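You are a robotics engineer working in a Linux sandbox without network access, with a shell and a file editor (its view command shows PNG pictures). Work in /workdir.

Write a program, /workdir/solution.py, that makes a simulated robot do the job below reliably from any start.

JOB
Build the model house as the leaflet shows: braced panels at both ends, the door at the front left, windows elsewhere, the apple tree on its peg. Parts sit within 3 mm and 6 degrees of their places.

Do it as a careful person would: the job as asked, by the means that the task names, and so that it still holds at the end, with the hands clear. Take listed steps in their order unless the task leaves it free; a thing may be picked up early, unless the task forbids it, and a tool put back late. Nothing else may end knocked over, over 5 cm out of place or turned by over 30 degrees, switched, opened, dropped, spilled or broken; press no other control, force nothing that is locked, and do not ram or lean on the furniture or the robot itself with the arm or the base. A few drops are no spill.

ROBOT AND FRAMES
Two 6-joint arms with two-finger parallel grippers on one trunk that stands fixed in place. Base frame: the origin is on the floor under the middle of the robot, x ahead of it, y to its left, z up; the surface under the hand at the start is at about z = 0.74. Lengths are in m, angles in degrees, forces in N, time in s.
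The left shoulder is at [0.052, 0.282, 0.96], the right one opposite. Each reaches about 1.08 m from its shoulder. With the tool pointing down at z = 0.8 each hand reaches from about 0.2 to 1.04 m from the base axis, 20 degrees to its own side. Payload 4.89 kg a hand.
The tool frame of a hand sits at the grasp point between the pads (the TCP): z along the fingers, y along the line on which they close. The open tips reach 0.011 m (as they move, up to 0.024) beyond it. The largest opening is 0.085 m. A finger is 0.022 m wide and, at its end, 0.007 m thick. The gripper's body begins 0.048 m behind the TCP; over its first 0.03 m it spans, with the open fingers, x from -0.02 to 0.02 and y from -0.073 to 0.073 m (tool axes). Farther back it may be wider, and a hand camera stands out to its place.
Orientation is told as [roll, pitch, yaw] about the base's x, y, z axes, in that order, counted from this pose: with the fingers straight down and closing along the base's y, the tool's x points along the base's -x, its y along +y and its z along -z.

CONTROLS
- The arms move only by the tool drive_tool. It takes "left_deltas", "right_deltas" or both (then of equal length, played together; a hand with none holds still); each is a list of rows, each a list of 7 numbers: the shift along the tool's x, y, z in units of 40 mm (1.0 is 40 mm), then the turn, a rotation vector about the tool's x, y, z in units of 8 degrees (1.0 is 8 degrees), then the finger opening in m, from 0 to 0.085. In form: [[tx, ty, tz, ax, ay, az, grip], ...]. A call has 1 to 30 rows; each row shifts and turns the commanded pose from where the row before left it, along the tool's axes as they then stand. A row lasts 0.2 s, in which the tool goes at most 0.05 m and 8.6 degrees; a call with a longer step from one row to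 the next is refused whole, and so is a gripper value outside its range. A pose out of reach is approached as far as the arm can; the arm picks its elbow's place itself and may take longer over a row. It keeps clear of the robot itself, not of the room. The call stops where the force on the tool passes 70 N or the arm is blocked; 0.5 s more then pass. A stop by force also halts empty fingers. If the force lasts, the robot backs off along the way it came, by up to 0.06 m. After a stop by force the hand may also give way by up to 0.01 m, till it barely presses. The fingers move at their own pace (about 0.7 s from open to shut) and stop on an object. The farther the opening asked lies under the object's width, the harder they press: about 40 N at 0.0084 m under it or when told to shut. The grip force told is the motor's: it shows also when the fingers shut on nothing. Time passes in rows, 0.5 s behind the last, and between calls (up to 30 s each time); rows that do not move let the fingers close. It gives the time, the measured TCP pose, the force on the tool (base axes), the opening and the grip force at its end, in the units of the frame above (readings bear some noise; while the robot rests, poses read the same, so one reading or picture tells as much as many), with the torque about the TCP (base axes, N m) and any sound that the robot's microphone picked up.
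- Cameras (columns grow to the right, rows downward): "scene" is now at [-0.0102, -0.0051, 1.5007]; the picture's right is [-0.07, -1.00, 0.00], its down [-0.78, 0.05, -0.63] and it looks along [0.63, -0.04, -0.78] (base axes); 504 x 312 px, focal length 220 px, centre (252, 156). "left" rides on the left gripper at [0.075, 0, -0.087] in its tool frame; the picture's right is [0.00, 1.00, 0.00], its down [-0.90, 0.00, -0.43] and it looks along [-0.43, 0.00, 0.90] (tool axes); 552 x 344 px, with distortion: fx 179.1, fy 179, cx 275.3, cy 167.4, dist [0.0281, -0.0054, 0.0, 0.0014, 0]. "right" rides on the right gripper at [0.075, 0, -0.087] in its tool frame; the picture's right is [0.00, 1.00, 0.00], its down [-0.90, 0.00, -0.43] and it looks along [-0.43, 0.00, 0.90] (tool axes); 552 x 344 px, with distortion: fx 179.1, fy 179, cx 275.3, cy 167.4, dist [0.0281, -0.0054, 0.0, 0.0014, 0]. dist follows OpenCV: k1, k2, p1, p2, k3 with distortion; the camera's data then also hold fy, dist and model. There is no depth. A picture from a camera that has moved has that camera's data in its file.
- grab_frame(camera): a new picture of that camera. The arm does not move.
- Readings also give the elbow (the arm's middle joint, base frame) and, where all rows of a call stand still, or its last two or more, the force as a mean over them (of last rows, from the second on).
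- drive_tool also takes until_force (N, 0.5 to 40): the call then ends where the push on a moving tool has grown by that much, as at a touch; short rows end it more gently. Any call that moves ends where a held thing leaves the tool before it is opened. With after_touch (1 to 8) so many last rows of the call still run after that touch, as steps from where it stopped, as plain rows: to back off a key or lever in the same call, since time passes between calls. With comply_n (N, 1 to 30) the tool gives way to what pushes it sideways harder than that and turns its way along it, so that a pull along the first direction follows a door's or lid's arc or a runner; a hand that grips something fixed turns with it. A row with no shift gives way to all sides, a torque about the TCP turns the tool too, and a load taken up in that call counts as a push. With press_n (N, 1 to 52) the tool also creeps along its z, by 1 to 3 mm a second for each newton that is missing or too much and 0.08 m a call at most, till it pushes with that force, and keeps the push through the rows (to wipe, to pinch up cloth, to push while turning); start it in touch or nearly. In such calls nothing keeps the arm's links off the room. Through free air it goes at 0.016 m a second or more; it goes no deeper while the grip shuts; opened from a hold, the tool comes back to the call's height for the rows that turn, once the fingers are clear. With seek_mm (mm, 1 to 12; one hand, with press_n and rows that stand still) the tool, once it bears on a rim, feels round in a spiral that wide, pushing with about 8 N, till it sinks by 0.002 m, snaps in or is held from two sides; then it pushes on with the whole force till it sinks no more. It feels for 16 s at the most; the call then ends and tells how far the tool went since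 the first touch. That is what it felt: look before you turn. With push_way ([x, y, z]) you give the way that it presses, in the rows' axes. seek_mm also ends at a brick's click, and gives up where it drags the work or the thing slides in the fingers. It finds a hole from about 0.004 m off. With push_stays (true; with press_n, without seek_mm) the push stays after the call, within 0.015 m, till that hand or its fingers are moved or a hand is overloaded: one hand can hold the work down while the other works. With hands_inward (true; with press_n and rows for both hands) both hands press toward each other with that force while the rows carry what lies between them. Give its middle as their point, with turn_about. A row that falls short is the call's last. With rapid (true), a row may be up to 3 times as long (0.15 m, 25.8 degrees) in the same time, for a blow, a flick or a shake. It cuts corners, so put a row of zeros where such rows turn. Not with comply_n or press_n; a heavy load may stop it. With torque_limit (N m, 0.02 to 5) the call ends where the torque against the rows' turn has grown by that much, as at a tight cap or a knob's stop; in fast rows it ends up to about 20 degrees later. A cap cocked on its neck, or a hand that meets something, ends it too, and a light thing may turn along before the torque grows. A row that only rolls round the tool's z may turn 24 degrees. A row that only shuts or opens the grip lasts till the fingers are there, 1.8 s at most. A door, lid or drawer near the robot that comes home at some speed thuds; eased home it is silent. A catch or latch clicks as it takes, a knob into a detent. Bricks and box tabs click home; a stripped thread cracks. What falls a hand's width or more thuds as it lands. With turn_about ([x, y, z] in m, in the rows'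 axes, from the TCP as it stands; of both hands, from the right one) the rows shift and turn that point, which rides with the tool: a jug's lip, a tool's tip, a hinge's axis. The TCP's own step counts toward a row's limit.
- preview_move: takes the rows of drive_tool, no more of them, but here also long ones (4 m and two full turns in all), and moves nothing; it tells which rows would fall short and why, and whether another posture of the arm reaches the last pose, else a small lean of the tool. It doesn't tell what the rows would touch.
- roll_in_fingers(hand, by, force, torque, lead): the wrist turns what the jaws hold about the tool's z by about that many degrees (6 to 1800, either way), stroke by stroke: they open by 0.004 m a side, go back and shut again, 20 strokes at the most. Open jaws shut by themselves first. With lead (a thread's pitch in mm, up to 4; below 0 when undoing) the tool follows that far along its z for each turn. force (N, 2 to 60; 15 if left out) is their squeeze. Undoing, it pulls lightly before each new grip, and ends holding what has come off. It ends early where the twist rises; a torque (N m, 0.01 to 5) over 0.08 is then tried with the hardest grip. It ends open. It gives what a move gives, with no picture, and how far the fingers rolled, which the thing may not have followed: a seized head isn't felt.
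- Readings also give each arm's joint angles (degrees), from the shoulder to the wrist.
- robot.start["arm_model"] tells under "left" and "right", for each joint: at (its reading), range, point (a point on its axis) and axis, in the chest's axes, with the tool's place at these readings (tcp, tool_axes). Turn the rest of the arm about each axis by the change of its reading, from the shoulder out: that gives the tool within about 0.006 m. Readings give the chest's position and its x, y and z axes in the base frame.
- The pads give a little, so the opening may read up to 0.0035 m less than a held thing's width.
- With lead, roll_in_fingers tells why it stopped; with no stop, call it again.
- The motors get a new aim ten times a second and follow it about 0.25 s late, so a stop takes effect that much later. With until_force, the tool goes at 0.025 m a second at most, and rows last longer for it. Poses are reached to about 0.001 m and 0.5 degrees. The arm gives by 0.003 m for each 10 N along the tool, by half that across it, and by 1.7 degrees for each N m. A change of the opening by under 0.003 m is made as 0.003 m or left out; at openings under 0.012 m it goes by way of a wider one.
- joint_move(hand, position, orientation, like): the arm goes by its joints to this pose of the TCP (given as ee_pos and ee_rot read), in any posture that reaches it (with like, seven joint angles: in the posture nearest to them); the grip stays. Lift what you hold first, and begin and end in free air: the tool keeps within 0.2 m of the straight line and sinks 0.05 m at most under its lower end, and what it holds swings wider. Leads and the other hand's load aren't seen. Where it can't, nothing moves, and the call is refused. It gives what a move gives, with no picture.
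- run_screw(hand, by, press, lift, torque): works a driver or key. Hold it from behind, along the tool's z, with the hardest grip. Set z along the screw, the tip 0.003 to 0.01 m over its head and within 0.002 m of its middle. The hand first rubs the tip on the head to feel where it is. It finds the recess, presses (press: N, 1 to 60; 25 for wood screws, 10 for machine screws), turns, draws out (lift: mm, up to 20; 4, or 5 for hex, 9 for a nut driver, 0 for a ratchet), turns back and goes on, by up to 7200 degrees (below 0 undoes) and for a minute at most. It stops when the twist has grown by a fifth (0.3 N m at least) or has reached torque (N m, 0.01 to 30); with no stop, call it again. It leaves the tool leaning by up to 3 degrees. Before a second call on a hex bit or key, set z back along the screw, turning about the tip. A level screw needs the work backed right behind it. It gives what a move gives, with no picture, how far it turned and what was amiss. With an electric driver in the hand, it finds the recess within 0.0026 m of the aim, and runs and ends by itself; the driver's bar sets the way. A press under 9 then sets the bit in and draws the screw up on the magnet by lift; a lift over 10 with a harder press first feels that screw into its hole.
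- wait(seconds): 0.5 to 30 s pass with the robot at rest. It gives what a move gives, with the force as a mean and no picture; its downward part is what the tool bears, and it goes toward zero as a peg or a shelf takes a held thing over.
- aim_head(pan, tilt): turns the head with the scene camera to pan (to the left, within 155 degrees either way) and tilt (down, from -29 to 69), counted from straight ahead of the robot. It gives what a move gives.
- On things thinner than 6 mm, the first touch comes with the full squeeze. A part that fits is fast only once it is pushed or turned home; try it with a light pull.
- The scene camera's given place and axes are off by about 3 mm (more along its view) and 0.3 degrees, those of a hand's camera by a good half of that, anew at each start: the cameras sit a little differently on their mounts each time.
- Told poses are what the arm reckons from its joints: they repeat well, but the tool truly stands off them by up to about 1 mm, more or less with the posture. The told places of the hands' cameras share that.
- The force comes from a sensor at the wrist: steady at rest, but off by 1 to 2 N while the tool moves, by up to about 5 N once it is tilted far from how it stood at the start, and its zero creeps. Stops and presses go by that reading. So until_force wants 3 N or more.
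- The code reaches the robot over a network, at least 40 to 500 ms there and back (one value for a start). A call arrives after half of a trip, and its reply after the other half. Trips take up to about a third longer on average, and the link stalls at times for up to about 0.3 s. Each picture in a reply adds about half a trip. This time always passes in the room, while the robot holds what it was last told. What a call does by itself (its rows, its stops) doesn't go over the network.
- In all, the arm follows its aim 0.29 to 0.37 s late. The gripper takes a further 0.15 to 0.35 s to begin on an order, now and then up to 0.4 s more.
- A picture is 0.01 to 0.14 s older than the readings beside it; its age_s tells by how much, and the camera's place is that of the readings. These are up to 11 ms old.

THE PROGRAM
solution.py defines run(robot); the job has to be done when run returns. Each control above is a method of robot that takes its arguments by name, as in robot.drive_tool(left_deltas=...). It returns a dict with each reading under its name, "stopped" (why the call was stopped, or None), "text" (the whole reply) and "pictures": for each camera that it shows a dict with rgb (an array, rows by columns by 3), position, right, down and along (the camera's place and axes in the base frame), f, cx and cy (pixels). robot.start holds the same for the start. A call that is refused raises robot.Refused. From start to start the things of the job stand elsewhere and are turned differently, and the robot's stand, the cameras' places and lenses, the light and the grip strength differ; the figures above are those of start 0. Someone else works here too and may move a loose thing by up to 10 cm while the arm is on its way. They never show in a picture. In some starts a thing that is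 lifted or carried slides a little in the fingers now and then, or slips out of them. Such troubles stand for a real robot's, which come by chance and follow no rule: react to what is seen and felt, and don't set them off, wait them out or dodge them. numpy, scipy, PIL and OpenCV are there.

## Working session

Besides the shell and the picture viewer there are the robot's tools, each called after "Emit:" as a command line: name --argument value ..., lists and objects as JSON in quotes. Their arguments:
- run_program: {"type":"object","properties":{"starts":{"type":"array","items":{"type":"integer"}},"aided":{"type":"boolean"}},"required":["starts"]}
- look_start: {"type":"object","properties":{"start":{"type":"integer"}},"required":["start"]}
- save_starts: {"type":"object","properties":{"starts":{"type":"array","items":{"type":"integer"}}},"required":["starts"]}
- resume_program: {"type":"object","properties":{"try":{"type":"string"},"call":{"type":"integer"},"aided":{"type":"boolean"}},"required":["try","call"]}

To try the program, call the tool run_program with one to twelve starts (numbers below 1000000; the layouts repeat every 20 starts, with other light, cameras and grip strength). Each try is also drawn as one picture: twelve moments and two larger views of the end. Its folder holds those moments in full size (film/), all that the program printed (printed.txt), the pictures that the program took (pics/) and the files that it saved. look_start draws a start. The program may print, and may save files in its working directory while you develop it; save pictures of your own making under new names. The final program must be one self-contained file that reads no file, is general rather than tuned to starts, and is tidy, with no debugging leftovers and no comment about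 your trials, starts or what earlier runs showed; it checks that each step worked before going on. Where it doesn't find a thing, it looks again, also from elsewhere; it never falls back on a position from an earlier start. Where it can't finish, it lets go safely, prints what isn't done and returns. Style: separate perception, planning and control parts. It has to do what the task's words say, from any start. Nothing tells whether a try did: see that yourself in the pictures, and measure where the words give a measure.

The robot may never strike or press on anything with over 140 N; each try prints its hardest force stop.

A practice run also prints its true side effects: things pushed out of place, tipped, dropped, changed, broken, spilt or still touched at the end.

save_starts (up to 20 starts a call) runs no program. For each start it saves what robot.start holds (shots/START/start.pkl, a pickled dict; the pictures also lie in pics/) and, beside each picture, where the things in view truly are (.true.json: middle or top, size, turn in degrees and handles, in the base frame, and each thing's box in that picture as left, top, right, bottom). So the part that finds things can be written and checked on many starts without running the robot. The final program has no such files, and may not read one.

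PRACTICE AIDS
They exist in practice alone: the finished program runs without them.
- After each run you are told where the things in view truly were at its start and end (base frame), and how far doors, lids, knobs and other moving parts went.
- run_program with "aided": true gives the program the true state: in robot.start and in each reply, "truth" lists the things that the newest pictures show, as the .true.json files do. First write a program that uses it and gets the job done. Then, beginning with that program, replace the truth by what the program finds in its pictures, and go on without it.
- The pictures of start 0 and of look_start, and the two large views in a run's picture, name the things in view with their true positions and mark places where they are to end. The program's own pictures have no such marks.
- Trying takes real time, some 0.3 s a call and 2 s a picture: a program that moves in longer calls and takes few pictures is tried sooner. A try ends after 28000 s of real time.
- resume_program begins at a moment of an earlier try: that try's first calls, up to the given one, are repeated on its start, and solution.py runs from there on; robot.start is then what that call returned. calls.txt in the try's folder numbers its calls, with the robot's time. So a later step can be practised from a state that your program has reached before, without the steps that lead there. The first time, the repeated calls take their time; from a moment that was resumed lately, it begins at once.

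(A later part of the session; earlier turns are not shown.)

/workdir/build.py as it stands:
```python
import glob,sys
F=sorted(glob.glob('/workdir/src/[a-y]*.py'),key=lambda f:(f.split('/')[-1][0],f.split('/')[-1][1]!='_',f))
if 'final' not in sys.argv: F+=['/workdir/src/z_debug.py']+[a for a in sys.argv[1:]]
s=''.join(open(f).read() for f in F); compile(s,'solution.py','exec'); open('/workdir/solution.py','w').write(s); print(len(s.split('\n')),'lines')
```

```bash
cd /workdir && cat src/c3_scene.py src/d_kinematics.py src/d2_planning.py
```

```text
def mismatch(kind, pose, other):
    """Distance and angle between two poses of a part, allowing for the turns in which it looks the same."""
    if kind is TREE:
        angle = tilt_of(inverse(other) @ pose)
    else:
        angle = min(turn_between(pose, twin) for twin in twins(kind, other))
    return np.linalg.norm(carry(pose, kind.shape.middle) - carry(other, kind.shape.middle)), angle


def twins(kind, pose):
    return np.array([pose @ upright(yaw=360 * i / kind.folds) for i in range(kind.folds)])


class Scene:
    """What is known of the things on the table. A thing's pose is None while it is missing."""

    def __init__(self):
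        self.rng = np.random.default_rng(0)
        self.table = None
        self.leaflet, self.base, self.rack = (Thing(k.shape, None, k) for k in (LEAFLET, BASE, RACK))
        self.parts = [Thing(seat.kind.shape, None, seat.kind) for seat in SEATS]
        self.seated = {}
        self.racked = dict(enumerate(p for p in self.parts if p.kind in (BRACED, WINDOW, DOOR)))

    def things(self, without=()):
        everything = [self.leaflet, self.base, self.rack] + self.parts
        return [t for t in everything if t.pose is not None and t not in without]

    def backdrop(self, without=()):
        return [self.table] + self.things(without)

    def relief(self, without=(), more=()):
        return Relief(self.things(without) + list(more), TABLE_Z)

    def riders(self, thing):
        """The parts that go along when the base or the rack is moved."""
        return list({self.base: self.seated, self.rack: self.racked}.get(thing, {}).values())

    def move(self, thing, pose):
        for rider in self.riders(thing):
            if rider.pose is not None:
                rider.pose = pose @ inverse(thing.pose) @ rider.pose
        thing.pose = pose

    def free(self, part):
        """Forgets the seat or slot of a part."""
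        self.seated = {seat: p for seat, p in self.seated.items() if p is not part}
        self.racked = {slot: p for slot, p in self.racked.items() if p is not part}

    def loose(self):
        return [p for p in self.parts if p.pose is not None and p not in self.seated.values()]

    def stands(self, part):
        """Whether a part stands upright on the table or in the rack."""
        return part in self.racked.values() or (tilt_of(part.pose) < 1 and abs(part.pose[2, 3] - TABLE_Z) < MM)

    def target(self, seat):
        """Where a seat's part belongs, going by the parts that are to hold it."""
        pose = self.base.pose @ seat.pose
        holders = [(self.base.pose @ s.pose, self.seated[s]) for s in seat.on if s in self.seated]
        if not holders:
            return pose
        meant = np.array([carry(place, UP * part.shape.high[2]) for place, part in holders])
        found = np.array([carry(part.pose, UP * part.shape.high[2]) for _, part in holders])
        if len(holders) == 1:
            yaw = wrap(yaw_of(holders[0][1].pose) - yaw_of(holders[0][0]), 180)
        else:
            a, b = ((p - p.mean(0)) @ (1, 1j, 0) for p in (meant, found))
            yaw = np.angle(np.sum(b * a.conj()), deg=True)
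        return nudged(pose, np.array([*(found - meant).mean(0)[:2], 0, 0, 0, yaw]), meant.mean(0))

    def follow(self, thing, views):
        """Measures a thing anew near its known pose; false if the pictures don't show it there."""
        for view in views:
            view.expect(self.backdrop([thing]))
        shape, pose = thing.shape, thing.pose
        yaw = float(thing.kind is not TREE)
        if thing in self.seated.values():
            spread = [MM, MM, 0.3 * MM, 0.3, 0.3, 2 * yaw]
        elif thing in self.racked.values() or thing in (self.base, self.rack):
            spread = [2 * MM, 2 * MM, 0, 0, 0, 2]
        elif resting(shape, pose) is not None:
            spread = [3 * MM, 3 * MM, 0, 0, 0, 5 if tilt_of(pose) > 5 else 5 * yaw]
            starts = np.array([nudged(pose, np.array([0, 0, 0, 0, 0, angle * (thing.kind.folds == 4)]),
                                      thing.middle()) for angle in (0, -30, 30)])
            poses = climb(shape, starts, lambda p: judge(shape, p, views, patches=300)[0], spread, self.rng)[0]
            poses = [refine(shape, p, views, spread, (3, 2, 1.5))[0] for p in [pose, *poses]]
            pose = max(poses, key=lambda p: quality(shape, p, views))
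        else:
            spread = [1.5 * MM] * 3 + [2] * 3
        pose = refine(shape, pose, views, spread, (3, 2, 1.5))[0]
        if not self.shown(shape, pose, views):
            return False
        self.move(thing, pose)
        return True

    @staticmethod
    def shown(shape, pose, views):
        """Whether colours and edges agree with a pose, or too little of it is in sight to tell."""
        evidence, sight = judge(shape, pose, views, new=False, patches=1500)
        return sight < 0.12 or (evidence > 0.1 * sight and edge_share(shape, pose, views) > 0.45)

    def doubted(self, views):
        """The things whose colours the pictures don't show at their places."""
        for view in views:
            view.expect(self.backdrop())
        verdicts = [(t, *judge(t.shape, t.pose, views, new=False, patches=600))
                    for t in self.things([self.leaflet])]
        return [thing for thing, evidence, sight in verdicts if sight > 0.3 and evidence < 0.2 * sight]

    def with_riders(self, thing):
        """One shape for the base or the rack with all that it carries."""
        if thing is self.rack:
            load = [(BRACED.shape, SLOTS[slot]) for slot in self.racked]
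        else:
            load = [(seat.kind.shape, seat.pose) for seat in self.seated if thing is self.base]
        solids = [Solid(carry(pose, s.points) / MM, s.material) for shape, pose in load for s in shape.solids]
        return Shape(thing.shape.solids + solids) if solids else thing.shape

    def locate(self, thing, views, missing, fallen):
        """Searches the pictures for a thing, leaving the other missing things out of the backdrop."""
        for view in views:
            view.expect(self.backdrop([thing, *self.riders(thing), *missing]))
        shape = self.with_riders(thing)
        pose = find_standing(thing.kind, shape, views, self.table, self.rng)
        if fallen and thing in self.parts:
            lying = find_fallen(thing.kind, views, self.table, self.relief([thing, *missing]), self.rng)
            poses = [p for p in (pose, lying) if p is not None]
            pose = max(poses, key=lambda p: quality(shape, p, views) * (1.05 if p is pose else 1), default=None)
        if pose is None:
            return False
        evidence, sight = judge(shape, pose, views, patches=1500)
        if evidence < 0.2 + 0.1 * sight:
            return False
        if thing.pose is None and thing is self.rack:
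            for slot, panel in self.racked.items():
                panel.pose = pose @ SLOTS[slot]
            thing.pose = pose
        self.move(thing, pose)
        return True

    def settle(self, part):
        """Works out from a part's pose whether it rests on the table, in a slot or in its seat."""
        self.free(part)
        level = resting(part.shape, part.pose)
        part.pose = part.pose if level is None else level
        for seat in SEATS:
            if seat.kind is part.kind and seat not in self.seated and all(s in self.seated for s in seat.on):
                distance, angle = mismatch(part.kind, part.pose, self.target(seat))
                if distance < 2.2 * MM and angle < 4:
                    self.seated[seat] = part
                    return

    def sort_panels(self, views):
        """Tells by their printed faces which panel stands in which slot of the rack."""
        panels, poses = list(self.racked.values()), [self.rack.pose @ SLOTS[slot] for slot in self.racked]
        for view in views:
            view.expect(self.backdrop())
        merits = np.array([judge(p.shape, np.array(poses), views, new=False, patches=1500)[0] for p in panels])
        chosen = linear_sum_assignment(merits.T, maximize=True)[1]
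        self.racked = {slot: panels[i] for slot, i in zip(self.racked, chosen)}
        for panel, pose in zip(self.racked.values(), poses):
            panel.pose = pose


# =============================================================================
# Planning
# =============================================================================

TOOL_DOWN = np.diag([-1.0, 1.0, -1.0])


def tool_pose(position, angles):
    """The tool's pose from its position and its roll, pitch and yaw."""
    return frame(Rotation.from_euler("xyz", angles, degrees=True).as_matrix() @ TOOL_DOWN, position)


def lean_of(tool):
    """Angle between the fingers and straight down, for one pose or many."""
    return np.degrees(np.arccos(np.clip(-tool[..., 2, 2], -1, 1)))


class Linkage:
    """An arm's geometry, for finding its elbow-up posture at a pose of the tool."""

    def __init__(self, model, chest):
        points, side = np.array(model["point"]) + chest, np.array(model["axis"][1])
        fingers = np.array(model["tool_axes"][2])
        tcp = np.array(model["tcp"]) + chest
        flat = points - np.outer((points - points[0]) @ side, side)
        self.foot = points[0]
        self.offsets = (points[[1, 4, 5]] - points[0]) @ side
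        self.upper, self.fore = np.linalg.norm(flat[3] - flat[1]), np.linalg.norm(flat[4] - flat[3])
        self.hand = (tcp - points[5]) @ fingers
        self.neck = np.linalg.norm(tcp - self.hand * fingers - points[5])

    def posture(self, tool):
        """The last joint's angle and the places of the joints; None if the pose is out of reach."""
        wrist = tool[:3, 3] - self.hand * tool[:3, 2]
        x, y, _ = wrist - self.foot
        if np.hypot(x, y) < 0.2:
            return None
        heading = np.arctan2(y, x) - np.arcsin(self.offsets[2] / np.hypot(x, y))
        ahead = np.array([np.cos(heading), np.sin(heading), 0])
        side = np.cross(UP, ahead)
        neck = np.cross(tool[:3, 2], side)
        if np.linalg.norm(neck) < 0.35:
            return None
        knuckle = wrist - self.neck * unit(neck)
        out, rise = (knuckle - self.foot) @ ahead, (knuckle - self.foot) @ UP
        span = np.hypot(out, rise)
        if not 0.2 < span < self.upper + self.fore - 0.005:
            return None
        slope = np.arctan2(rise, out) + np.arccos(
            (self.upper ** 2 + span ** 2 - self.fore ** 2) / (2 * self.upper * span))
        elbow = self.foot + self.upper * (np.cos(slope) * ahead + np.sin(slope) * UP)
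        upper_side, fore_side, wrist_side = self.offsets[:, None] * side
        joints = [self.foot + upper_side, elbow + upper_side, elbow + fore_side,
                  knuckle - wrist_side + fore_side, knuckle, wrist, wrist + 0.1 * tool[:3, 2]]
        return np.degrees(np.arctan2(-side @ tool[:3, 0], side @ tool[:3, 1])), np.array(joints)


WIDEST = 0.085
FLYING_HEIGHT = TABLE_Z + 0.105
MOST_LEAN = 58.0
SPHERE = 0.063 * unit(np.array([p for p in itertools.product((-1, 0, 1), (-1, 0, 1), (-1, 0)) if any(p)]))


def hand_at(opening):
    return hand_shape(round(float(np.clip(opening, 0, WIDEST)), 3))


def hand_cloud(opening):
    return np.vstack([hand_at(opening).cloud, CAMERA_HOUSING.cloud])


def arm_cloud(joints):
    """Points on the underside of the forearm and the wrist."""
    middles = np.vstack([np.linspace(a, b, 4) for a, b in zip(joints[2:-1], joints[3:])])
    return (middles[:, None] + SPHERE).reshape(-1, 3)


def backed(tool, way):
    """The pose drawn back along the fingers."""
    return shifted(tool, -way * tool[:3, 2])


class Grip:
    """A way to hold a part: the tool's pose in the part's frame, and the width between the pads."""

    PAD = np.array([(x, 0, z) for x in np.arange(-10, 11, 2.5) for z in -np.arange(1, 34, 2.5)]) * MM

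    def __init__(self, shape, pose, width, cost):
        self.shape, self.pose, self.width, self.cost = shape, pose, width, cost
        self.opening = min(width + 0.012, WIDEST)

    def retreat(self):
        """How far the hand has to draw back for its fingers to be well clear of the part."""
        points = carry(inverse(self.pose), self.shape.cloud)
        near = points[np.abs(points[:, 0]) < 0.014, 2]
        return finger_tip(self.width) * MM - near.min() + 0.018

    def fits(self):
        """Whether nothing but the pads touches the part, also on the way in."""
        poses = [self.pose, backed(self.pose, 0.5 * self.retreat)]
        return (all(self.shape.gap(carry(p, hand_cloud(self.opening))).min() > MM for p in poses)
                and self.shape.gap(carry(self.pose, hand_cloud(self.width + 0.002))).min() > 0.3 * MM)


@functools.cache
def grips_of(kind):
    """All grips of a kind in which both pads bear on it; small contact and long leverage cost more."""
    shape, grips = kind.shape, []
    for rank, (way, width, aims) in enumerate(kind.jaws):
        first = -Z if abs(way[2]) < 0.1 else X
        tip = finger_tip(width) * MM
        pad = Grip.PAD + tip * Z
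        for angle, sign in itertools.product(range(0, 360, 15), (1, -1)):
            fingers = turn(way, angle) @ first
            rotation = np.column_stack([np.cross(sign * way, fingers), sign * way, fingers])
            places = [aim + (bite * MM - tip) * fingers for aim in aims for bite in (3, 6, 10, 16)]
            poses = frames([rotation] * len(places), places)
            bearing = np.all([shape.gap(carry(poses, pad + side * (width / 2 - 1.6 * MM) * Y)) < 0
                              for side in (-1, 1)], axis=0)
            for index, (pose, cells) in enumerate(zip(poses, bearing)):
                if cells.sum() >= 2:
                    lever = (carry(inverse(pose), shape.balance) - pad[cells].mean(0))[[0, 2]]
                    cost = 3 / np.sqrt(cells.sum()) + np.linalg.norm(lever * (25, 4)) + 0.1 * (index // 4)
                    grips.append(Grip(shape, pose, width, cost))
    return grips


class Move:
    """A planned move of a part: which arm holds it how, and where it is to go."""

    def __init__(self, arm, grip, goal):
        self.arm, self.grip, self.goal = arm, grip, goal


class Planner:
    """Finds grips, places and paths that keep the hands clear of everything in the scene."""

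    def __init__(self, scene, arms):
        self.scene, self.arms = scene, arms
        self.failures = collections.Counter()

    @staticmethod
    def hand_fits(relief, grip, tool):
        """Whether the hand has room to come in, close and open at a pose."""
        wide = hand_cloud(grip.opening)
        return (relief.clearance(carry(tool, hand_cloud(grip.width))) > 1.3 * MM
                and all(relief.clearance(carry(backed(tool, share * grip.retreat), wide)) > 1.3 * MM
                        for share in (0, 0.3, 0.6, 1)))

    @staticmethod
    def reaches(arm, relief, tools):
        """The last joint's angle if the arm can take all of these poses, else None."""
        postures = [arm.linkage.posture(tool) for tool in tools]
        if any(p is None or abs(p[0]) > 168 or relief.clearance(arm_cloud(p[1])) < 0.005 for p in postures):
            return None
        return postures[0][0]

    def works(self, arm, relief, grip, pose, hover=0.0):
        """The last joint's angle if an arm can take or leave a part at a pose, else None."""
        tool = pose @ grip.pose
        lift = max(FLYING_HEIGHT - carry(pose, grip.shape.corners)[:, 2].min(), hover + 0.02)
        return self.reaches(arm, relief, [tool, backed(tool, grip.retreat), raised(tool, lift)])

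    def takes(self, part, relief, most_lean=MOST_LEAN):
        """The grips with which a part can be taken where it lies, best first, with their costs."""
        grips = grips_of(part.kind)
        leans = lean_of(part.pose @ np.array([g.pose for g in grips]))
        costs = np.array([g.cost + 0.5 * self.failures[part, g] for g in grips]) + leans / 60
        for i in np.argsort(costs, kind="stable"):
            if leans[i] <= most_lean and self.hand_fits(relief, grips[i], part.pose @ grips[i].pose) and grips[i].fits:
                yield grips[i], costs[i]

    def leaves(self, arm, relief, grip, goals, hover, most_lean=MOST_LEAN):
        """The goals at which an arm can leave a part: each with its lean and the last joint's angle."""
        tools = goals @ grip.pose
        for goal, tool, lean in zip(goals, tools, lean_of(tools)):
            roll = self.works(arm, relief, grip, goal, hover) if lean <= most_lean else None
            if roll is not None and self.hand_fits(relief, grip, tool):
                yield goal, lean, roll

    def direct(self, part, goals, hover=0.0, most_lean=MOST_LEAN):
        """The best move of a part to one of the goals with one hand, or None."""
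        relief = self.scene.relief([part]).widened(0.002)
        best, least = None, np.inf
        for grip, cost in self.takes(part, relief):
            if cost > least - 0.4:
                break
            for arm in self.arms:
                first = self.works(arm, relief, grip, part.pose)
                if first is None:
                    continue
                stretch = np.linalg.norm(part.middle() - arm.linkage.foot) + 0.3 * self.failures[part, arm]
                for goal, lean, roll in self.leaves(arm, relief, grip, goals, hover, most_lean):
                    total = (cost + lean / 60 + abs(roll - first) / 250 + abs(roll) / 1000 + stretch
                             + np.linalg.norm(goal[:2, 3] - part.pose[:2, 3]))
                    if total < least:
                        best, least = Move(arm, grip, goal), total
        return best

    def spots(self, part, count=3):
        """Free places on the table for a part, near it and toward the base."""
        scene = self.scene
        grid = np.dstack(np.meshgrid(np.arange(0.2, 0.9, 0.01), np.arange(-0.7, 0.7, 0.01), TABLE_Z))
        taken = scene.relief([part]).widened(0.005).level(grid) > TABLE_Z + MM
        room = 0.01 * cv2.distanceTransform(np.uint8(~taken), cv2.DIST_L2, 5) - part.shape.radius
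        edge = within(scene.table, grid) - part.shape.radius
        away = np.linalg.norm(grid - part.middle(), axis=2)
        costs = (away + 0.8 * np.linalg.norm(grid - scene.base.middle(), axis=2)
                 + 5 * np.maximum(0.075 - room, 0) + 5 * np.maximum(0.09 - edge, 0))
        costs[(room < 0.015) | (edge < 0.02) | (scene.stands(part) & (away < 0.1))] = np.inf
        spots = []
        while len(spots) < count and np.isfinite(costs.min()):
            spots.append(grid[np.unravel_index(costs.argmin(), costs.shape)])
            costs[np.linalg.norm(grid - spots[-1], axis=2) < 0.09] = np.inf
        return spots

    @staticmethod
    def lying_at(shape, rest, spots):
        """Poses of a shape in one of its rests, on the spots and turned all ways."""
        centred = shifted(rest, -carry(rest, shape.middle) * (1, 1, 0))
        return np.array([upright(*spot, yaw) @ centred for spot in spots for yaw in range(0, 360, 30)])

    def viewpoints(self, arm, point, distance, yaws=(45, 135, -135, -45), lean=12):
        """Poses from which an arm's camera sees a point from several sides, above the fingers."""
        relief = self.scene.relief().widened(0.02)
        x, y, _ = point - arm.linkage.foot
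        sight = turn(Y, -12) @ Z
        for yaw in sorted(yaws):
            rotation = turn(UP, np.degrees(np.arctan2(y, x)) + yaw) @ turn(Y, -lean) @ TOOL_DOWN
            tool = frame(rotation, point - rotation @ (distance * sight + CAMERA_AT))
            tool = raised(tool, max(0, 0.03 - relief.clearance(carry(tool, hand_cloud(WIDEST)))))
            if self.reaches(arm, relief, [tool]) is not None:
                yield tool

    def route(self, arm, goal, others=()):
        """The way to a pose: straight up, across above everything on the way, and straight down."""
        start, cloud = arm.pose, hand_cloud(max(arm.width, arm.opening))
        if arm.load:
            cloud = np.vstack([cloud, carry(arm.hold, arm.load.shape.cloud)])
        relief = self.scene.relief([arm.load], others).widened(0.012)
        rolls = [(arm.linkage.posture(pose) or [0])[0] for pose in (start, goal)]
        first, last = (pose @ upright(yaw=roll) for pose, roll in zip((start, goal), rolls))
        across = np.linalg.norm(goal[:2, 3] - start[:2, 3])
        turning = turn_between(first, last) + abs(rolls[1] - rolls[0])
        count = 1 + int(max(across / 0.018, turning / 4))
        poses = [blend(first, last, s) @ upright(yaw=-np.interp(s, (0, 1), rolls))
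                 for s in np.linspace(0, 1, count + 1)]
        heights = []
        for pose in poses:
            points, posture = carry(pose, cloud), arm.linkage.posture(pose)
            clearances = [relief.clearance(points) - 0.018, points[:, 2].min() - FLYING_HEIGHT]
            if posture:
                clearances.append(relief.clearance(arm_cloud(posture[1])) - 0.02)
            heights.append(pose[2, 3] - min(0, *clearances))
        steps = np.abs(np.arange(count + 1)[:, None] - np.arange(count + 1))
        heights = (np.array(heights) - 0.015 * np.maximum(steps - 1, 0)).max(1)
        flight = [raised(pose, height - pose[2, 3]) for pose, height in zip(poses, heights)]
        return [flight[0], *flight[:-1:2], flight[-1], flight[-1], goal]
```

```bash
cd /workdir && cat src/e_control.py src/f_job.py src/z_debug.py dev.py t_plan.py colem.py colfit.py
```

```text
# =============================================================================
# Control
# =============================================================================

class Mishap(Exception):
    """A step went otherwise than planned; the scene has to be looked at again."""


class Arm:
    """One arm with its hand and camera. While it has a load, hold is that part's pose in the tool."""

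    def __init__(self, robot, side):
        self.robot, self.side, self.sign = robot, side, 1 if side == "left" else -1
        self.linkage = Linkage(robot.start["arm_model"][side], np.array(robot.start["chest position"]))
        self.home = tool_pose((0.33, 0.58 * self.sign, 1.1), (0, 0, 0))
        self.mount, self.opening = np.eye(4), WIDEST
        self.load = self.grip = self.hold = None
        self.read(robot.start)

    def read(self, reply):
        self.pose = tool_pose(reply[f"{self.side}_ee_pos"], reply[f"{self.side}_ee_rot"])
        self.width = reply[f"{self.side}_width"]
        if self.load:
            self.load.pose = self.pose @ self.hold

    def hand(self):
        return Thing(hand_at(self.width), self.pose)

    def drive(self, goals, stride=0.045, **options):
        """Drives the tool through poses, and gives the reason if it was stopped."""
        rows, last = [], self.pose
        for goal in goals:
            count = 1 + int(max(np.linalg.norm(goal[:3, 3] - last[:3, 3]) / stride, turn_between(last, goal) / 8.4))
            poses = [blend(last, goal, share) for share in np.linspace(0, 1, count + 1)]
            for before, after in zip(poses, poses[1:]):
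                step = inverse(before) @ after
                rows.append([*step[:3, 3] / 0.04, *turn_vector(step[:3, :3]) / 8, self.opening])
            last = goal
        for first in range(0, len(rows), 30):
            reply = self.robot.drive_tool(**{f"{self.side}_deltas": np.array(rows[first:first + 30]).tolist()},
                                          **options)
            self.read(reply)
            if self.load and (self.width < self.grip.width - 0.005 or "left the tool" in (reply["stopped"] or "")):
                part, self.load = self.load, None
                raise Mishap(f"the {part.kind.name} slipped out of the fingers", part)
            if reply["stopped"]:
                return reply["stopped"]
        return None

    def go(self, *goals):
        """Moves through free air."""
        stopped = self.drive(goals)
        short = np.linalg.norm(self.pose[:3, 3] - goals[-1][:3, 3]) > 0.006 or turn_between(self.pose, goals[-1]) > 3
        if stopped or short:
            raise Mishap(f"the {self.side} hand did not get where it was sent", self.load)

    def feel(self, goal, stride=0.004, force=4):
        """Moves gently until it gets there or touches something; true at a touch."""
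        return self.drive([goal], stride, until_force=force) is not None

    def set_fingers(self, opening):
        self.opening = float(opening)
        self.drive([self.pose])

    def close_on(self, part, grip):
        self.set_fingers(0)
        if abs(self.width - grip.width) > 0.0035:
            self.set_fingers(grip.opening)
            raise Mishap(f"the fingers did not close on the {part.kind.name} as planned", part)
        self.load, self.grip, self.hold = part, grip, inverse(grip.pose)

    def release(self):
        """Opens the fingers and draws them back from the part."""
        self.load = None
        self.set_fingers(self.grip.opening)
        self.go(backed(self.pose, self.grip.retreat))

    def look(self, others):
        picture = self.robot.grab_frame(camera=self.side)["pictures"][self.side]
        return View(picture, self.mount, [self.hand(), *others])


class Builder:
    """Does the job step by step, and takes stock whenever a step goes wrong."""

    SURVEY = ((0.50, 0.42, 8), (0.78, 0.45, 5), (0.72, 0.10, 5), (0.50, 0.10, 8))
    HOVER = 0.018

    def __init__(self, robot):
        self.arms = [Arm(robot, "right"), Arm(robot, "left")]
        self.scene = Scene()
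        self.planner = Planner(self.scene, self.arms)

    def other(self, arm):
        return self.arms[1 - self.arms.index(arm)]

    def travel(self, arm, goal, opening=None, alone=True):
        """Takes a hand to a pose by a safe route, with the other arm out of the way unless it is needed."""
        other = self.other(arm)
        if alone:
            self.park(other)
        route = self.planner.route(arm, goal, [other.hand()])
        if opening is not None and opening > arm.opening:
            arm.go(route[0])
        if opening is not None:
            arm.opening = float(opening)
        arm.go(*route)

    def park(self, arm):
        if np.linalg.norm(arm.pose[:3, 3] - arm.home[:3, 3]) > 0.02:
            self.travel(arm, arm.home, alone=False)

    def look(self, arm):
        return arm.look([self.other(arm).hand()])

    # --- Looking -------------------------------------------------------------

    def survey(self, shift=0.0):
        """Pictures of the whole table from above."""
        views = []
        for arm in self.arms:
            for x, y, pitch in self.SURVEY:
                self.travel(arm, tool_pose((x - shift, (y + shift) * arm.sign, 1.08), (0, pitch, 0)), WIDEST)
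                views.append(self.look(arm))
        return views

    def look_around(self, point, distance=0.24, arm=None, **options):
        """Close pictures of a place from several sides, by the arm that can get round it best."""
        nearest = sorted([arm] if arm else self.arms, key=lambda a: np.linalg.norm(point - a.linkage.foot))
        rounds = [(a, list(self.planner.viewpoints(a, point, distance, **options))) for a in nearest]
        arm, tools = max(rounds, key=lambda r: len(r[1]))
        views = []
        for tool in tools:
            self.travel(arm, tool, WIDEST)
            views.append(self.look(arm))
        return views

    def first_look(self):
        """Finds the table and everything on it, and calibrates both hand cameras on the base."""
        scene, views = self.scene, []
        order = [scene.leaflet, scene.base, scene.rack]
        order += sorted((p for p in scene.parts if p not in scene.racked.values()), key=lambda p: -p.shape.radius)
        for shift in (0.0, 0.12, -0.04):
            views += self.survey(shift)
            scene.table = find_table(views)
            for thing in order:
                if scene.table and thing.pose is None:
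                    scene.locate(thing, views, [], fallen=shift != 0)
            if all(thing.pose is not None for thing in order):
                break
        if scene.base.pose is None or scene.rack.pose is None:
            raise Stuck("the base or the rack is not to be seen")
        for arm in reversed(self.arms):
            self.calibrate(arm)
        views = self.look_around(scene.rack.middle(), 0.28, lean=20)
        scene.follow(scene.rack, views)
        scene.sort_panels(views)

    def calibrate(self, arm):
        base = self.scene.base
        views = self.look_around(base.middle(), 0.21, arm, lean=0)
        views += self.look_around(base.middle(), 0.3, arm, yaws=(-90, 0, 90), lean=20)
        for view in views:
            view.expect(self.scene.backdrop([base]))
        mount, pose, fit = find_mount(base.shape, base.pose, views)
        if len(views) >= 3 and fit.matched > 0.6:
            arm.mount = mount
            self.scene.move(base, pose)

    def measure(self, thing, view):
        if not self.scene.follow(thing, [view]):
            raise Mishap(f"the {thing.kind.name} is not where it was", thing)

    def measure_load(self, arm):
        """Measures how the part sits in the fingers."""
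        view = self.look(arm).expect(self.scene.backdrop([arm.load]))
        arm.load.pose = find_held(arm.load.shape, arm.pose @ arm.hold, view, arm.pose)
        arm.hold = inverse(arm.pose) @ arm.load.pose

    # --- Handling parts ------------------------------------------------------

    def take(self, part, move):
        """Grips a part; false if a close look shows that the move has to be planned anew."""
        arm, grip, before = move.arm, move.grip, part.pose
        self.travel(arm, backed(part.pose @ grip.pose, grip.retreat), grip.opening)
        self.measure(part, self.look(arm))
        if np.linalg.norm(part.pose[:3, 3] - before[:3, 3]) > 0.004 or turn_between(part.pose, before) > 6:
            return False
        self.reach_for(arm, part, grip)
        self.scene.free(part)
        return True

    def reach_for(self, arm, part, grip):
        tool = part.pose @ grip.pose
        arm.go(backed(tool, grip.retreat - 0.01))
        if arm.feel(tool, 0.005) and np.linalg.norm(arm.pose[:3, 3] - tool[:3, 3]) > 0.003:
            raise Mishap(f"the fingers met something on their way to the {part.kind.name}", part)
        arm.close_on(part, grip)

    def lower(self, arm, goal, entry):
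        """Lowers the load into its place, and gives how far above it the load came to a halt."""
        tool = goal @ inverse(arm.hold)
        if not arm.feel(raised(tool, entry + 0.005), 0.005):
            arm.feel(raised(tool, -0.003), 0.003 if entry < 0.03 else 0.004)
        if arm.load.pose[2, 3] - goal[2, 3] > 1.5 * MM:
            self.measure_load(arm)
        return arm.load.pose[2, 3] - goal[2, 3]

    def install(self, seat, part, move):
        scene, arm = self.scene, move.arm
        twin = inverse(scene.target(seat)) @ move.goal
        self.travel(arm, raised(move.goal @ move.grip.pose, max(seat.entry + self.HOVER, 0.05)), WIDEST)
        view = self.look(arm)
        for thing in [scene.base] + [scene.seated[s] for s in seat.on]:
            self.measure(thing, view)
        if not self.take(part, move):
            return
        goal = scene.target(seat) @ twin
        self.travel(arm, raised(goal @ inverse(arm.hold), seat.entry + self.HOVER))
        for attempt in range(4):
            self.measure_load(arm)
            height = self.lower(arm, goal, seat.entry)
            if height < 2 * MM:
                break
            arm.drive([arm.pose], press_n=10, seek_mm=4)
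            if arm.load.pose[2, 3] - goal[2, 3] < 2 * MM:
                break
            arm.go(raised(arm.pose, seat.entry + self.HOVER - height))
        else:
            raise Mishap(f"the {part.kind.name} does not go into its place", part)
        arm.release()
        part.pose, scene.seated[seat] = goal, part
        self.measure(part, self.look(arm))

    def build(self):
        scene = self.scene
        self.first_look()
        for seat in SEATS:
            while seat not in scene.seated:
                goals = twins(seat.kind, scene.target(seat))
                parts = sorted((p for p in scene.loose() if p.kind is seat.kind),
                               key=lambda p: np.linalg.norm(p.middle() - scene.base.middle()))
                for part in parts:
                    move = self.planner.direct(part, goals, seat.entry + self.HOVER, 40)
                    if move:
                        self.install(seat, part, move)
                        break
                else:
                    raise Stuck("no plan for " + seat.kind.name)
        for arm in self.arms:
            self.park(arm)


class Stuck(Exception):
    """The job cannot be finished."""


def run(robot):
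    Builder(robot).build()


# ---- development hooks (never part of the final program) ----
import json, time, traceback, pickle, os
np.set_printoptions(precision=2, suppress=True, linewidth=200)
_log = open('log.txt', 'w'); _st = dict(n=0, clock=0, truth=None, b=None, view=None, t0=time.time())
def log(*a): print('%6.1f' % _st['clock'], *a, file=_log, flush=True)
def pp(p): return '(%.1f %.1f %.1f y%.1f t%.1f)' % (*(p[:3, 3] * 1000), yaw_of(p), tilt_of(p))
def dd(a, b):
    d = inverse(a) @ b; return 'd[%.2f %.2f %.2f|%.1f %.1f %.1f]' % (*(d[:3, 3] * 1000), *turn_vector(d[:3, :3]))
def true_near(th):
    if not _st['truth'] or th.pose is None: return ''
    c = th.middle(); T = [t for t in _st['truth'] if th.kind.name.split()[0] in t['name']]
    if not T: return ''
    t = min(T, key=lambda t: np.linalg.norm(c - t['centre']))
    return 'TRUE off %s yaw %.0f tilt %s' % (np.round((np.array(t['centre']) - c) * 1000, 1), wrap(t['yaw'] - yaw_of(th.pose), 360 / th.kind.folds), t['tilt'])
def hook(cls, name):
    def deco(f):
        orig = getattr(cls, name) if not isinstance(cls, dict) else cls[name]
        def w(*a, **k): return f(orig, *a, **k)
        if isinstance(cls, dict): cls[name] = w
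        else: setattr(cls, name, w)
    return deco
def snap():
    s = _st['b'].scene
    every = [s.leaflet, s.base, s.rack] + s.parts
    return dict(poses=[t.pose for t in every], table=None if s.table is None else (s.table.pose, s.table.shape.high),
                seated={SEATS.index(k): s.parts.index(v) for k, v in s.seated.items()}, racked={k: s.parts.index(v) for k, v in s.racked.items()},
                arms=[(a.pose, a.width, a.mount, a.hold, s.parts.index(a.load) if a.load else None) for a in _st['b'].arms], truth=_st['truth'])
class Spy:
    def __init__(s, r): s._r = r; s.start = r.start; _st['truth'] = r.start.get('truth')
    def __getattr__(s, n):
        f = getattr(s._r, n)
        def w(**k):
            r = f(**k); _st['clock'] = r.get('clock', _st['clock']); _st['truth'] = r.get('truth', _st['truth']); _st['reply'] = r; _st['calls'] = _st.get('calls', 0) + 1
            if n == 'grab_frame':
                p = r['pictures'][k['camera']]; _st['n'] += 1
                cv2.imwrite('p%03d.png' % _st['n'], np.asarray(p['rgb'], np.uint8)[:, :, ::-1])
                pickle.dump(dict({a: b for a, b in p.items() if a != 'rgb'}, side=k['camera'], state=snap()), open('p%03d.pkl' % _st['n'], 'wb'))
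            elif r.get('stopped') and 'changed by as much' not in r['stopped'] or 'seek_mm' in k or r.get('sound'):
                log('   CALL', _st['calls'], r.get('stopped'), r.get('sound'), [l for l in r['text'].split('\n') if 'seek' in l or 'felt' in l][:2] if 'seek_mm' in k else '')
            return r
        return w
@hook(Builder, '__init__')
def _(o, self, robot): _st['b'] = self; o(self, Spy(robot))
@hook(Scene, 'locate')
def _(o, self, th, views, *a, **k):
    r = o(self, th, views, *a, **k)
    log('locate', th.kind.name, r, 'p%d' % _st['n'], *((pp(th.pose), np.array(judge(th.shape, th.pose, views, patches=1500)), true_near(th)) if r else ())); return r
@hook(Scene, 'follow')
def _(o, self, th, views, *a, **k):
    b = th.pose; r = o(self, th, views, *a, **k)
    log('  follow', th.kind.name, r, 'p%d' % _st['n'], dd(b, th.pose), np.array(judge(th.shape, th.pose, views, new=False, patches=1500)), 'e%.2f' % edge_share(th.shape, th.pose, views), true_near(th)); return r
@hook(globals(), 'find_mount')
def _(o, s, p, views):
    r = o(s, p, views); log('mount', len(views), dd(np.eye(4), r[0]), pp(r[1]), r[2].matched); return r
@hook(Builder, 'measure_load')
def _(o, self, arm):
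    b = arm.load.pose; r = o(self, arm)
    log('  held', 'p%d' % _st['n'], dd(b, arm.load.pose), 'w%.4f' % arm.width, true_near(arm.load)); return r
@hook(Builder, 'lower')
def _(o, self, arm, goal, *a, **k):
    r = o(self, arm, goal, *a, **k); log('  lower h=%.1f' % (r * 1000), dd(goal, arm.load.pose), 'F', _st['reply'].get(arm.side + '_force'), true_near(arm.load)); return r
@hook(Builder, 'install')
def _(o, self, seat, part, move):
    log('install', SEATS.index(seat), part.kind.name, move.arm.side, 'grip', move.grip.pose[:3, 3] * 1000, 'lean %.0f' % lean_of(part.pose @ move.grip.pose), 'call', _st.get('calls'), 'real %.0f' % (time.time() - _st['t0'])); return o(self, seat, part, move)
@hook(globals(), 'run')
def _(o, robot):
    try: o(robot)
    except Exception as e:
        log(traceback.format_exc()); print('EXC', repr(e)[:200])
    s = _st['b'].scene; print('seated', len(s.seated), 'real %.0f' % (time.time() - _st['t0']))
import glob,json,pickle,time,sys
FILES=sorted(glob.glob('/workdir/src/[a-y]*.py'),key=lambda f:(f.split('/')[-1][0],f.split('/')[-1][1]!='_',f))
for _f in FILES: exec(compile(open(_f).read(),_f,'exec'))
from mont import mont
np.set_printoptions(precision=2,suppress=True,linewidth=170)
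def loadpic(base):
    p=json.load(open(base+'.json')); p['rgb']=cv2.imread(base+'.png')[:,:,::-1]; return p
_a=unit(np.array([-0.43,0,0.903])); CAMT=frame(np.array([[0,1,0],np.cross(_a,[0,1,0]),_a]).T,(0.075,0,-0.087))
def overlay(view,items,scale=3,crop=None,dots=True):
    im=cv2.resize(np.clip(view.rgb,0,255).astype(np.uint8)[:,:,::-1],None,fx=scale,fy=scale,interpolation=cv2.INTER_CUBIC)
    for shape,pose in items:
        placed=inverse(view.pose)@pose
        pts,n,found,w=trace_edges(view,shape,placed,1.5)
        px=view.pixels(carry(placed,pts))
        for p,f,ww,nn in zip(px,found,w,n):
            c=(0,255,0) if ww>0 and abs((p-f)@nn)<0.7 else (0,0,255)
            if dots: cv2.circle(im,tuple(np.rint(((p+.5)*scale-.5)*16).astype(int)),12,c,-1,cv2.LINE_AA,4)
    if crop:
        c=np.mean([view.project(carry(p,s.middle)) for s,p in items],0)
        x,y=np.clip(c-crop/2,0,view.size-crop).astype(int); im=im[y*scale:(y+crop)*scale,x*scale:(x+crop)*scale]
    return im
def V(path,mount=np.eye(4),w=None):
    p=loadpic('/workdir/runs/'+path); v=View(p,mount,[]); v.w=p.get('w',0.085) if w is None else w; v.p=p
    v.own=[Thing(hand_at(v.w),v.told@inverse(CAMT))]; return v
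PAL=np.array([(220,170,130),(20,50,100),(170,235,250),(90,170,230),(40,160,170),(40,170,40),(170,170,190),(80,70,60),(40,70,200),(200,80,0),(200,50,160),(0,0,0),(255,255,255),(128,0,128)],np.uint8)
def truth(s,cam='scene'): return json.load(open(f'/workdir/shots/{s%20}/pics/000_{cam}.true.json'))['things']

class FakeRobot:
    def __init__(s,n=0): s.start=pickle.load(open(f'/workdir/shots/{n%20}/start.pkl','rb'))
def restore(run,n,B=None):
    """builder state and view of picture n of a run"""
    d=glob.glob(f'/workdir/runs/{run}*')[0]; p=pickle.load(open(f'{d}/p{n:03d}.pkl','rb')); p['rgb']=cv2.imread(f'{d}/p{n:03d}.png')[:,:,::-1]; st=p['state']
    arms=st['arms']; i=0 if p['side']=='right' else 1
    v=View(p,arms[i][2],[Thing(hand_at(a[1]),a[0]) for a in (arms[i],arms[1-i])]); v.state=st; v.arm=i
    if B is not None:
        s=B.scene
        for t,q in zip([s.leaflet,s.base,s.rack]+s.parts,st['poses']): t.pose=q
        if st['table']: s.table=Thing(Shape([box(*(2000*st['table'][1][:2]),(-30,0),TABLE)]),st['table'][0])
        s.seated={SEATS[k]:s.parts[j] for k,j in st['seated'].items()}; s.racked={k:s.parts[j] for k,j in st['racked'].items()}
        for a,(pose,w,m,h,l) in zip(B.arms,arms): a.pose,a.width,a.mount,a.hold,a.load=pose,w,m,h,(None if l is None else s.parts[l])
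    return v
from dev import *
for s in map(int,sys.argv[1:]):
    B=Builder(FakeRobot(s)); sc=B.scene
    vs=[V(f'008_start{s}/{side}{k}') for side in('left','right') for k in range(4)]
    sc.table=find_table(vs); t0=time.time()
    order=[sc.leaflet,sc.base,sc.rack]+sorted((p for p in sc.parts if p not in sc.racked.values()),key=lambda p:-p.shape.radius)
    print([sc.locate(t,vs,[],False) for t in order],time.time()-t0)
    sc.sort_panels(vs); print([p.kind.name for p in sc.racked.values()])
    for seat in SEATS:
        t0=time.time()
        for part in sorted((p for p in sc.loose() if p.kind is seat.kind),key=lambda p:np.linalg.norm(p.middle()-sc.base.middle())):
            m=B.planner.direct(part,twins(seat.kind,sc.target(seat)),seat.entry+.018,40)
            if m: break
        if m: print(part.kind.name,m.arm.side,m.grip.pose[:3,3]*1000,'w%.0f lean %.0f cost %.2f ret %.0f t%.1f'%(m.grip.width*1000,lean_of(m.goal@m.grip.pose),m.grip.cost,m.grip.retreat*1000,time.time()-t0))
        else: print(part.kind.name,'NONE',time.time()-t0)
        sc.free(part); part.pose=sc.target(seat); sc.seated[seat]=part
import numpy as np,glob
S=np.vstack([np.load(f) for f in glob.glob('v/col_*.npy')])
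names='TABLE TIMBER PLASTER WOOD THATCH GREEN STONE SLATE BRICK BLUE PURPLE BLACK PAPER'.split()
K=dict(TABLE=3,TIMBER=3,PLASTER=3,WOOD=2,THATCH=2,GREEN=3,STONE=2,SLATE=2,BRICK=2,BLUE=2,PURPLE=1,BLACK=2,PAPER=1)
out='\n\n# Tones of each material: share, mean and spread of brightness and two hues (see colour_features).\nCOLOURS = {\n'
rng=np.random.default_rng(0)
for m,n in enumerate(names):
    X=S[S[:,3]==m,:3]; X=X[rng.permutation(len(X))[:30000]]; k=K[n]; q=np.argsort(X[:,0]); mu=np.array([np.median(X[c],0) for c in np.array_split(q,k)]); sd=np.tile(X.std(0)/1.5,(k,1)); w=np.ones(k)/k
    for it in range(60):
        far=(((X[:,None]-mu)/sd)**2).sum(2); d=0.07*w/sd.prod(1)*(1+far/6)**-4.5; r=d/(d.sum(1,keepdims=True)+0.02); u=r*9/(6+far)
        w=r.sum(0)/r.sum(); mu=(u.T@X)/u.sum(0)[:,None]; sd=np.sqrt(np.einsum('nk,nkd->kd',u,(X[:,None]-mu)**2)/r.sum(0)[:,None]); sd=np.maximum(sd,[.12,.03,.03] if m else [.08,.02,.02])
    f=lambda v:'('+', '.join('%.2f'%x for x in v).replace('-0.00','0.00')+')'
    rows=['(%.2f, %s, %s)'%(max(w[i],.03),f(mu[i]),f(sd[i]*1.15)) for i in range(k)]
    out+=f'    {n}: ['+(',\n'+' '*(len(n)+7)).join(rows)+'],\n'; print(n,len(X),end='; ')
open('src/b2_colours.py','w').write(out+'}\n')
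from dev import *
import os
KINDS={k.name:k for k in (BASE,RACK,LEAFLET,POST,BRACED,WINDOW,DOOR,LOFT,GABLE,ROOF,RIDGE,CHIMNEY,TREE)}
rng=np.random.default_rng(0)
def samples(v,n=400):
    F=colour_features(v.rgb); out=[]
    for m in range(UNKNOWN):
        k=3 if m not in(TABLE,BLACK,PAPER) else 9
        mask=cv2.erode(np.uint8(v.label==m),np.ones((k,k),np.uint8))>0
        if m==BLACK: mask&=F[...,0]<-0.5
        if m==PAPER: mask&=F[...,0]>-0.1
        f=F[mask]
        if len(f): out.append(np.column_stack([f[rng.choice(len(f),min(n,len(f)),replace=False)],np.full(min(n,len(f)),m)]))
    return np.vstack(out)
def fromtruth(s):
    out=[]
    for t in truth(s):
        k={'grooved post':POST,'braced panel':BRACED,'window panel':WINDOW,'door panel':DOOR}.get(t['name'])
        if k: out.append(Thing(k,upright(t['centre'][0],t['centre'][1],t['foot_top_z'][0],t['yaw'])))
    return out
def aligned(v,things,table):
    v.expect([table]); out=[table]
    for t in things:
        p=t.pose
        if t.kind is not LEAFLET and v.inside(v.project(t.middle()),5): p,f=refine(t.shape,t.pose,[v],[.002,.002,0,0,0,0],(2.5,1.5))
        out.append(Thing(t.kind,p))
    return v.expect(out)
if __name__=='__main__':
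    S=[]
    for s in range(1,9):
        W=[Thing(KINDS['rack' if n=='fullrack' else n],p) for n,p in pickle.load(open(f'v/world{s}.pkl','rb')) if n!='post']+fromtruth(s)
        vs=[V(f'008_start{s}/{side}{k}') for side in('left','right') for k in range(4)]; table=find_table(vs)
        for v in vs: S.append(samples(aligned(v,W,table)))
    W=fromtruth(0)+[Thing(k,upright(x,y,.74,a)) for k,x,y,a in[(BASE,.6155,.0155,-90),(RACK,.7084,-.2518,-98.4),(LOFT,.5572,.2723,-86.2),(GABLE,.5727,-.3888,-104.4),(GABLE,.723,-.423,-106),(ROOF,.7748,.341,-113.1),(RIDGE,.4079,-.0654,-15),(CHIMNEY,.4525,.2784,-11),(CHIMNEY,.595,.478,0),(TREE,.7703,-.0892,0),(LEAFLET,.93,-.04,93.8)]]
    table=Thing(Kind('t',Shape([box(800,1400,(-30,0),TABLE)]),2),upright(.67,0,.74)); M=pickle.load(open('mount0.pkl','rb'))
    for side,names in (('right',[f'004_start0/{n}{k}' for n in('post','gable','rack','base') for k in range(4)]+[f'007_start0/{n}' for n in 'ridge0 ridge1 ridge2 ridge3 tree0 tree1 tree2 panelopen treeopen'.split()]),('left',[f'004_start0/{n}{k}' for n in('loft','chim','roof') for k in range(4)]+['007_start0/roofopen','007_start0/chimopen'])):
        for n in names: S.append(samples(aligned(V(n,M[side]),W,table)))
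    np.save('v/col_a.npy',np.vstack(S))
```

```bash
cd /workdir && python build.py
```

```text
1788 lines
```

Emit:
run_program --starts '[2]' --aided true

```text
start 2: the program ran to its end; ended at 506 s after 201 calls; force stops 0; side effects: mh post5 is still touched; picture: runs/009_start2/film.png
truly, at the start (base frame, m): slate base middle [0.407, 0.046, 0.755], turned 168.0 degrees; grooved post middle [0.484, -0.269, 0.783], turned -17.0 degrees; grooved post middle [0.508, -0.227, 0.783], turned -7.0 degrees; grooved post middle [0.64, -0.023, 0.783], turned 53.0 degrees; grooved post middle [0.437, -0.157, 0.783], turned -171.0 degrees; grooved post middle [0.748, -0.385, 0.783], turned 42.0 degrees; grooved post middle [0.656, -0.484, 0.783], turned -65.0 degrees; braced panel middle [0.679, -0.298, 0.779], turned -92.0 degrees; braced panel middle [0.731, -0.209, 0.779], turned -92.0 degrees; window panel middle [0.729, -0.299, 0.779], turned -92.0 degrees; window panel middle [0.629, -0.296, 0.779], turned -92.0 degrees; window panel middle [0.682, -0.208, 0.779], turned -92.0 degrees; door panel middle [0.632, -0.206, 0.779], turned -92.0 degrees; loft floor middle [0.425, 0.323, 0.752], turned -138.0 degrees; gable middle [0.499, -0.32, 0.771], turned -73.0 degrees; gable middle [0.554, -0.428, 0.771], turned -54.0 degrees
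truly, at the end (base frame, m): slate base middle [0.405, 0.047, 0.755], turned 168.0 degrees; grooved post middle [0.505, 0.065, 0.801], turned -11.0 degrees; grooved post middle [0.341, 0.021, 0.801], turned -12.0 degrees; grooved post middle [0.415, 0.006, 0.801], turned 78.0 degrees; grooved post middle [0.489, -0.009, 0.801], turned 169.0 degrees; grooved post middle [0.431, 0.08, 0.801], turned 78.0 degrees; grooved post middle [0.35, 0.099, 0.825], turned -12.0 degrees; braced panel middle [0.679, -0.298, 0.779], turned -92.0 degrees; braced panel middle [0.731, -0.209, 0.779], turned -92.0 degrees; window panel middle [0.729, -0.299, 0.779], turned -92.0 degrees; window panel middle [0.629, -0.296, 0.779], turned -92.0 degrees; window panel middle [0.682, -0.208, 0.779], turned -92.0 degrees; door panel middle [0.632, -0.206, 0.779], turned -92.0 degrees; loft floor middle [0.425, 0.323, 0.752], turned -138.0 degrees; gable middle [0.499, -0.32, 0.771], turned -73.0 degrees; gable middle [0.554, -0.428, 0.771], turned -54.0 degrees
EXC Mishap('the right hand did not get where it was sent', <<run_path>.Thing object at 0x7f91513f0050>)
seated 5 real 451
```

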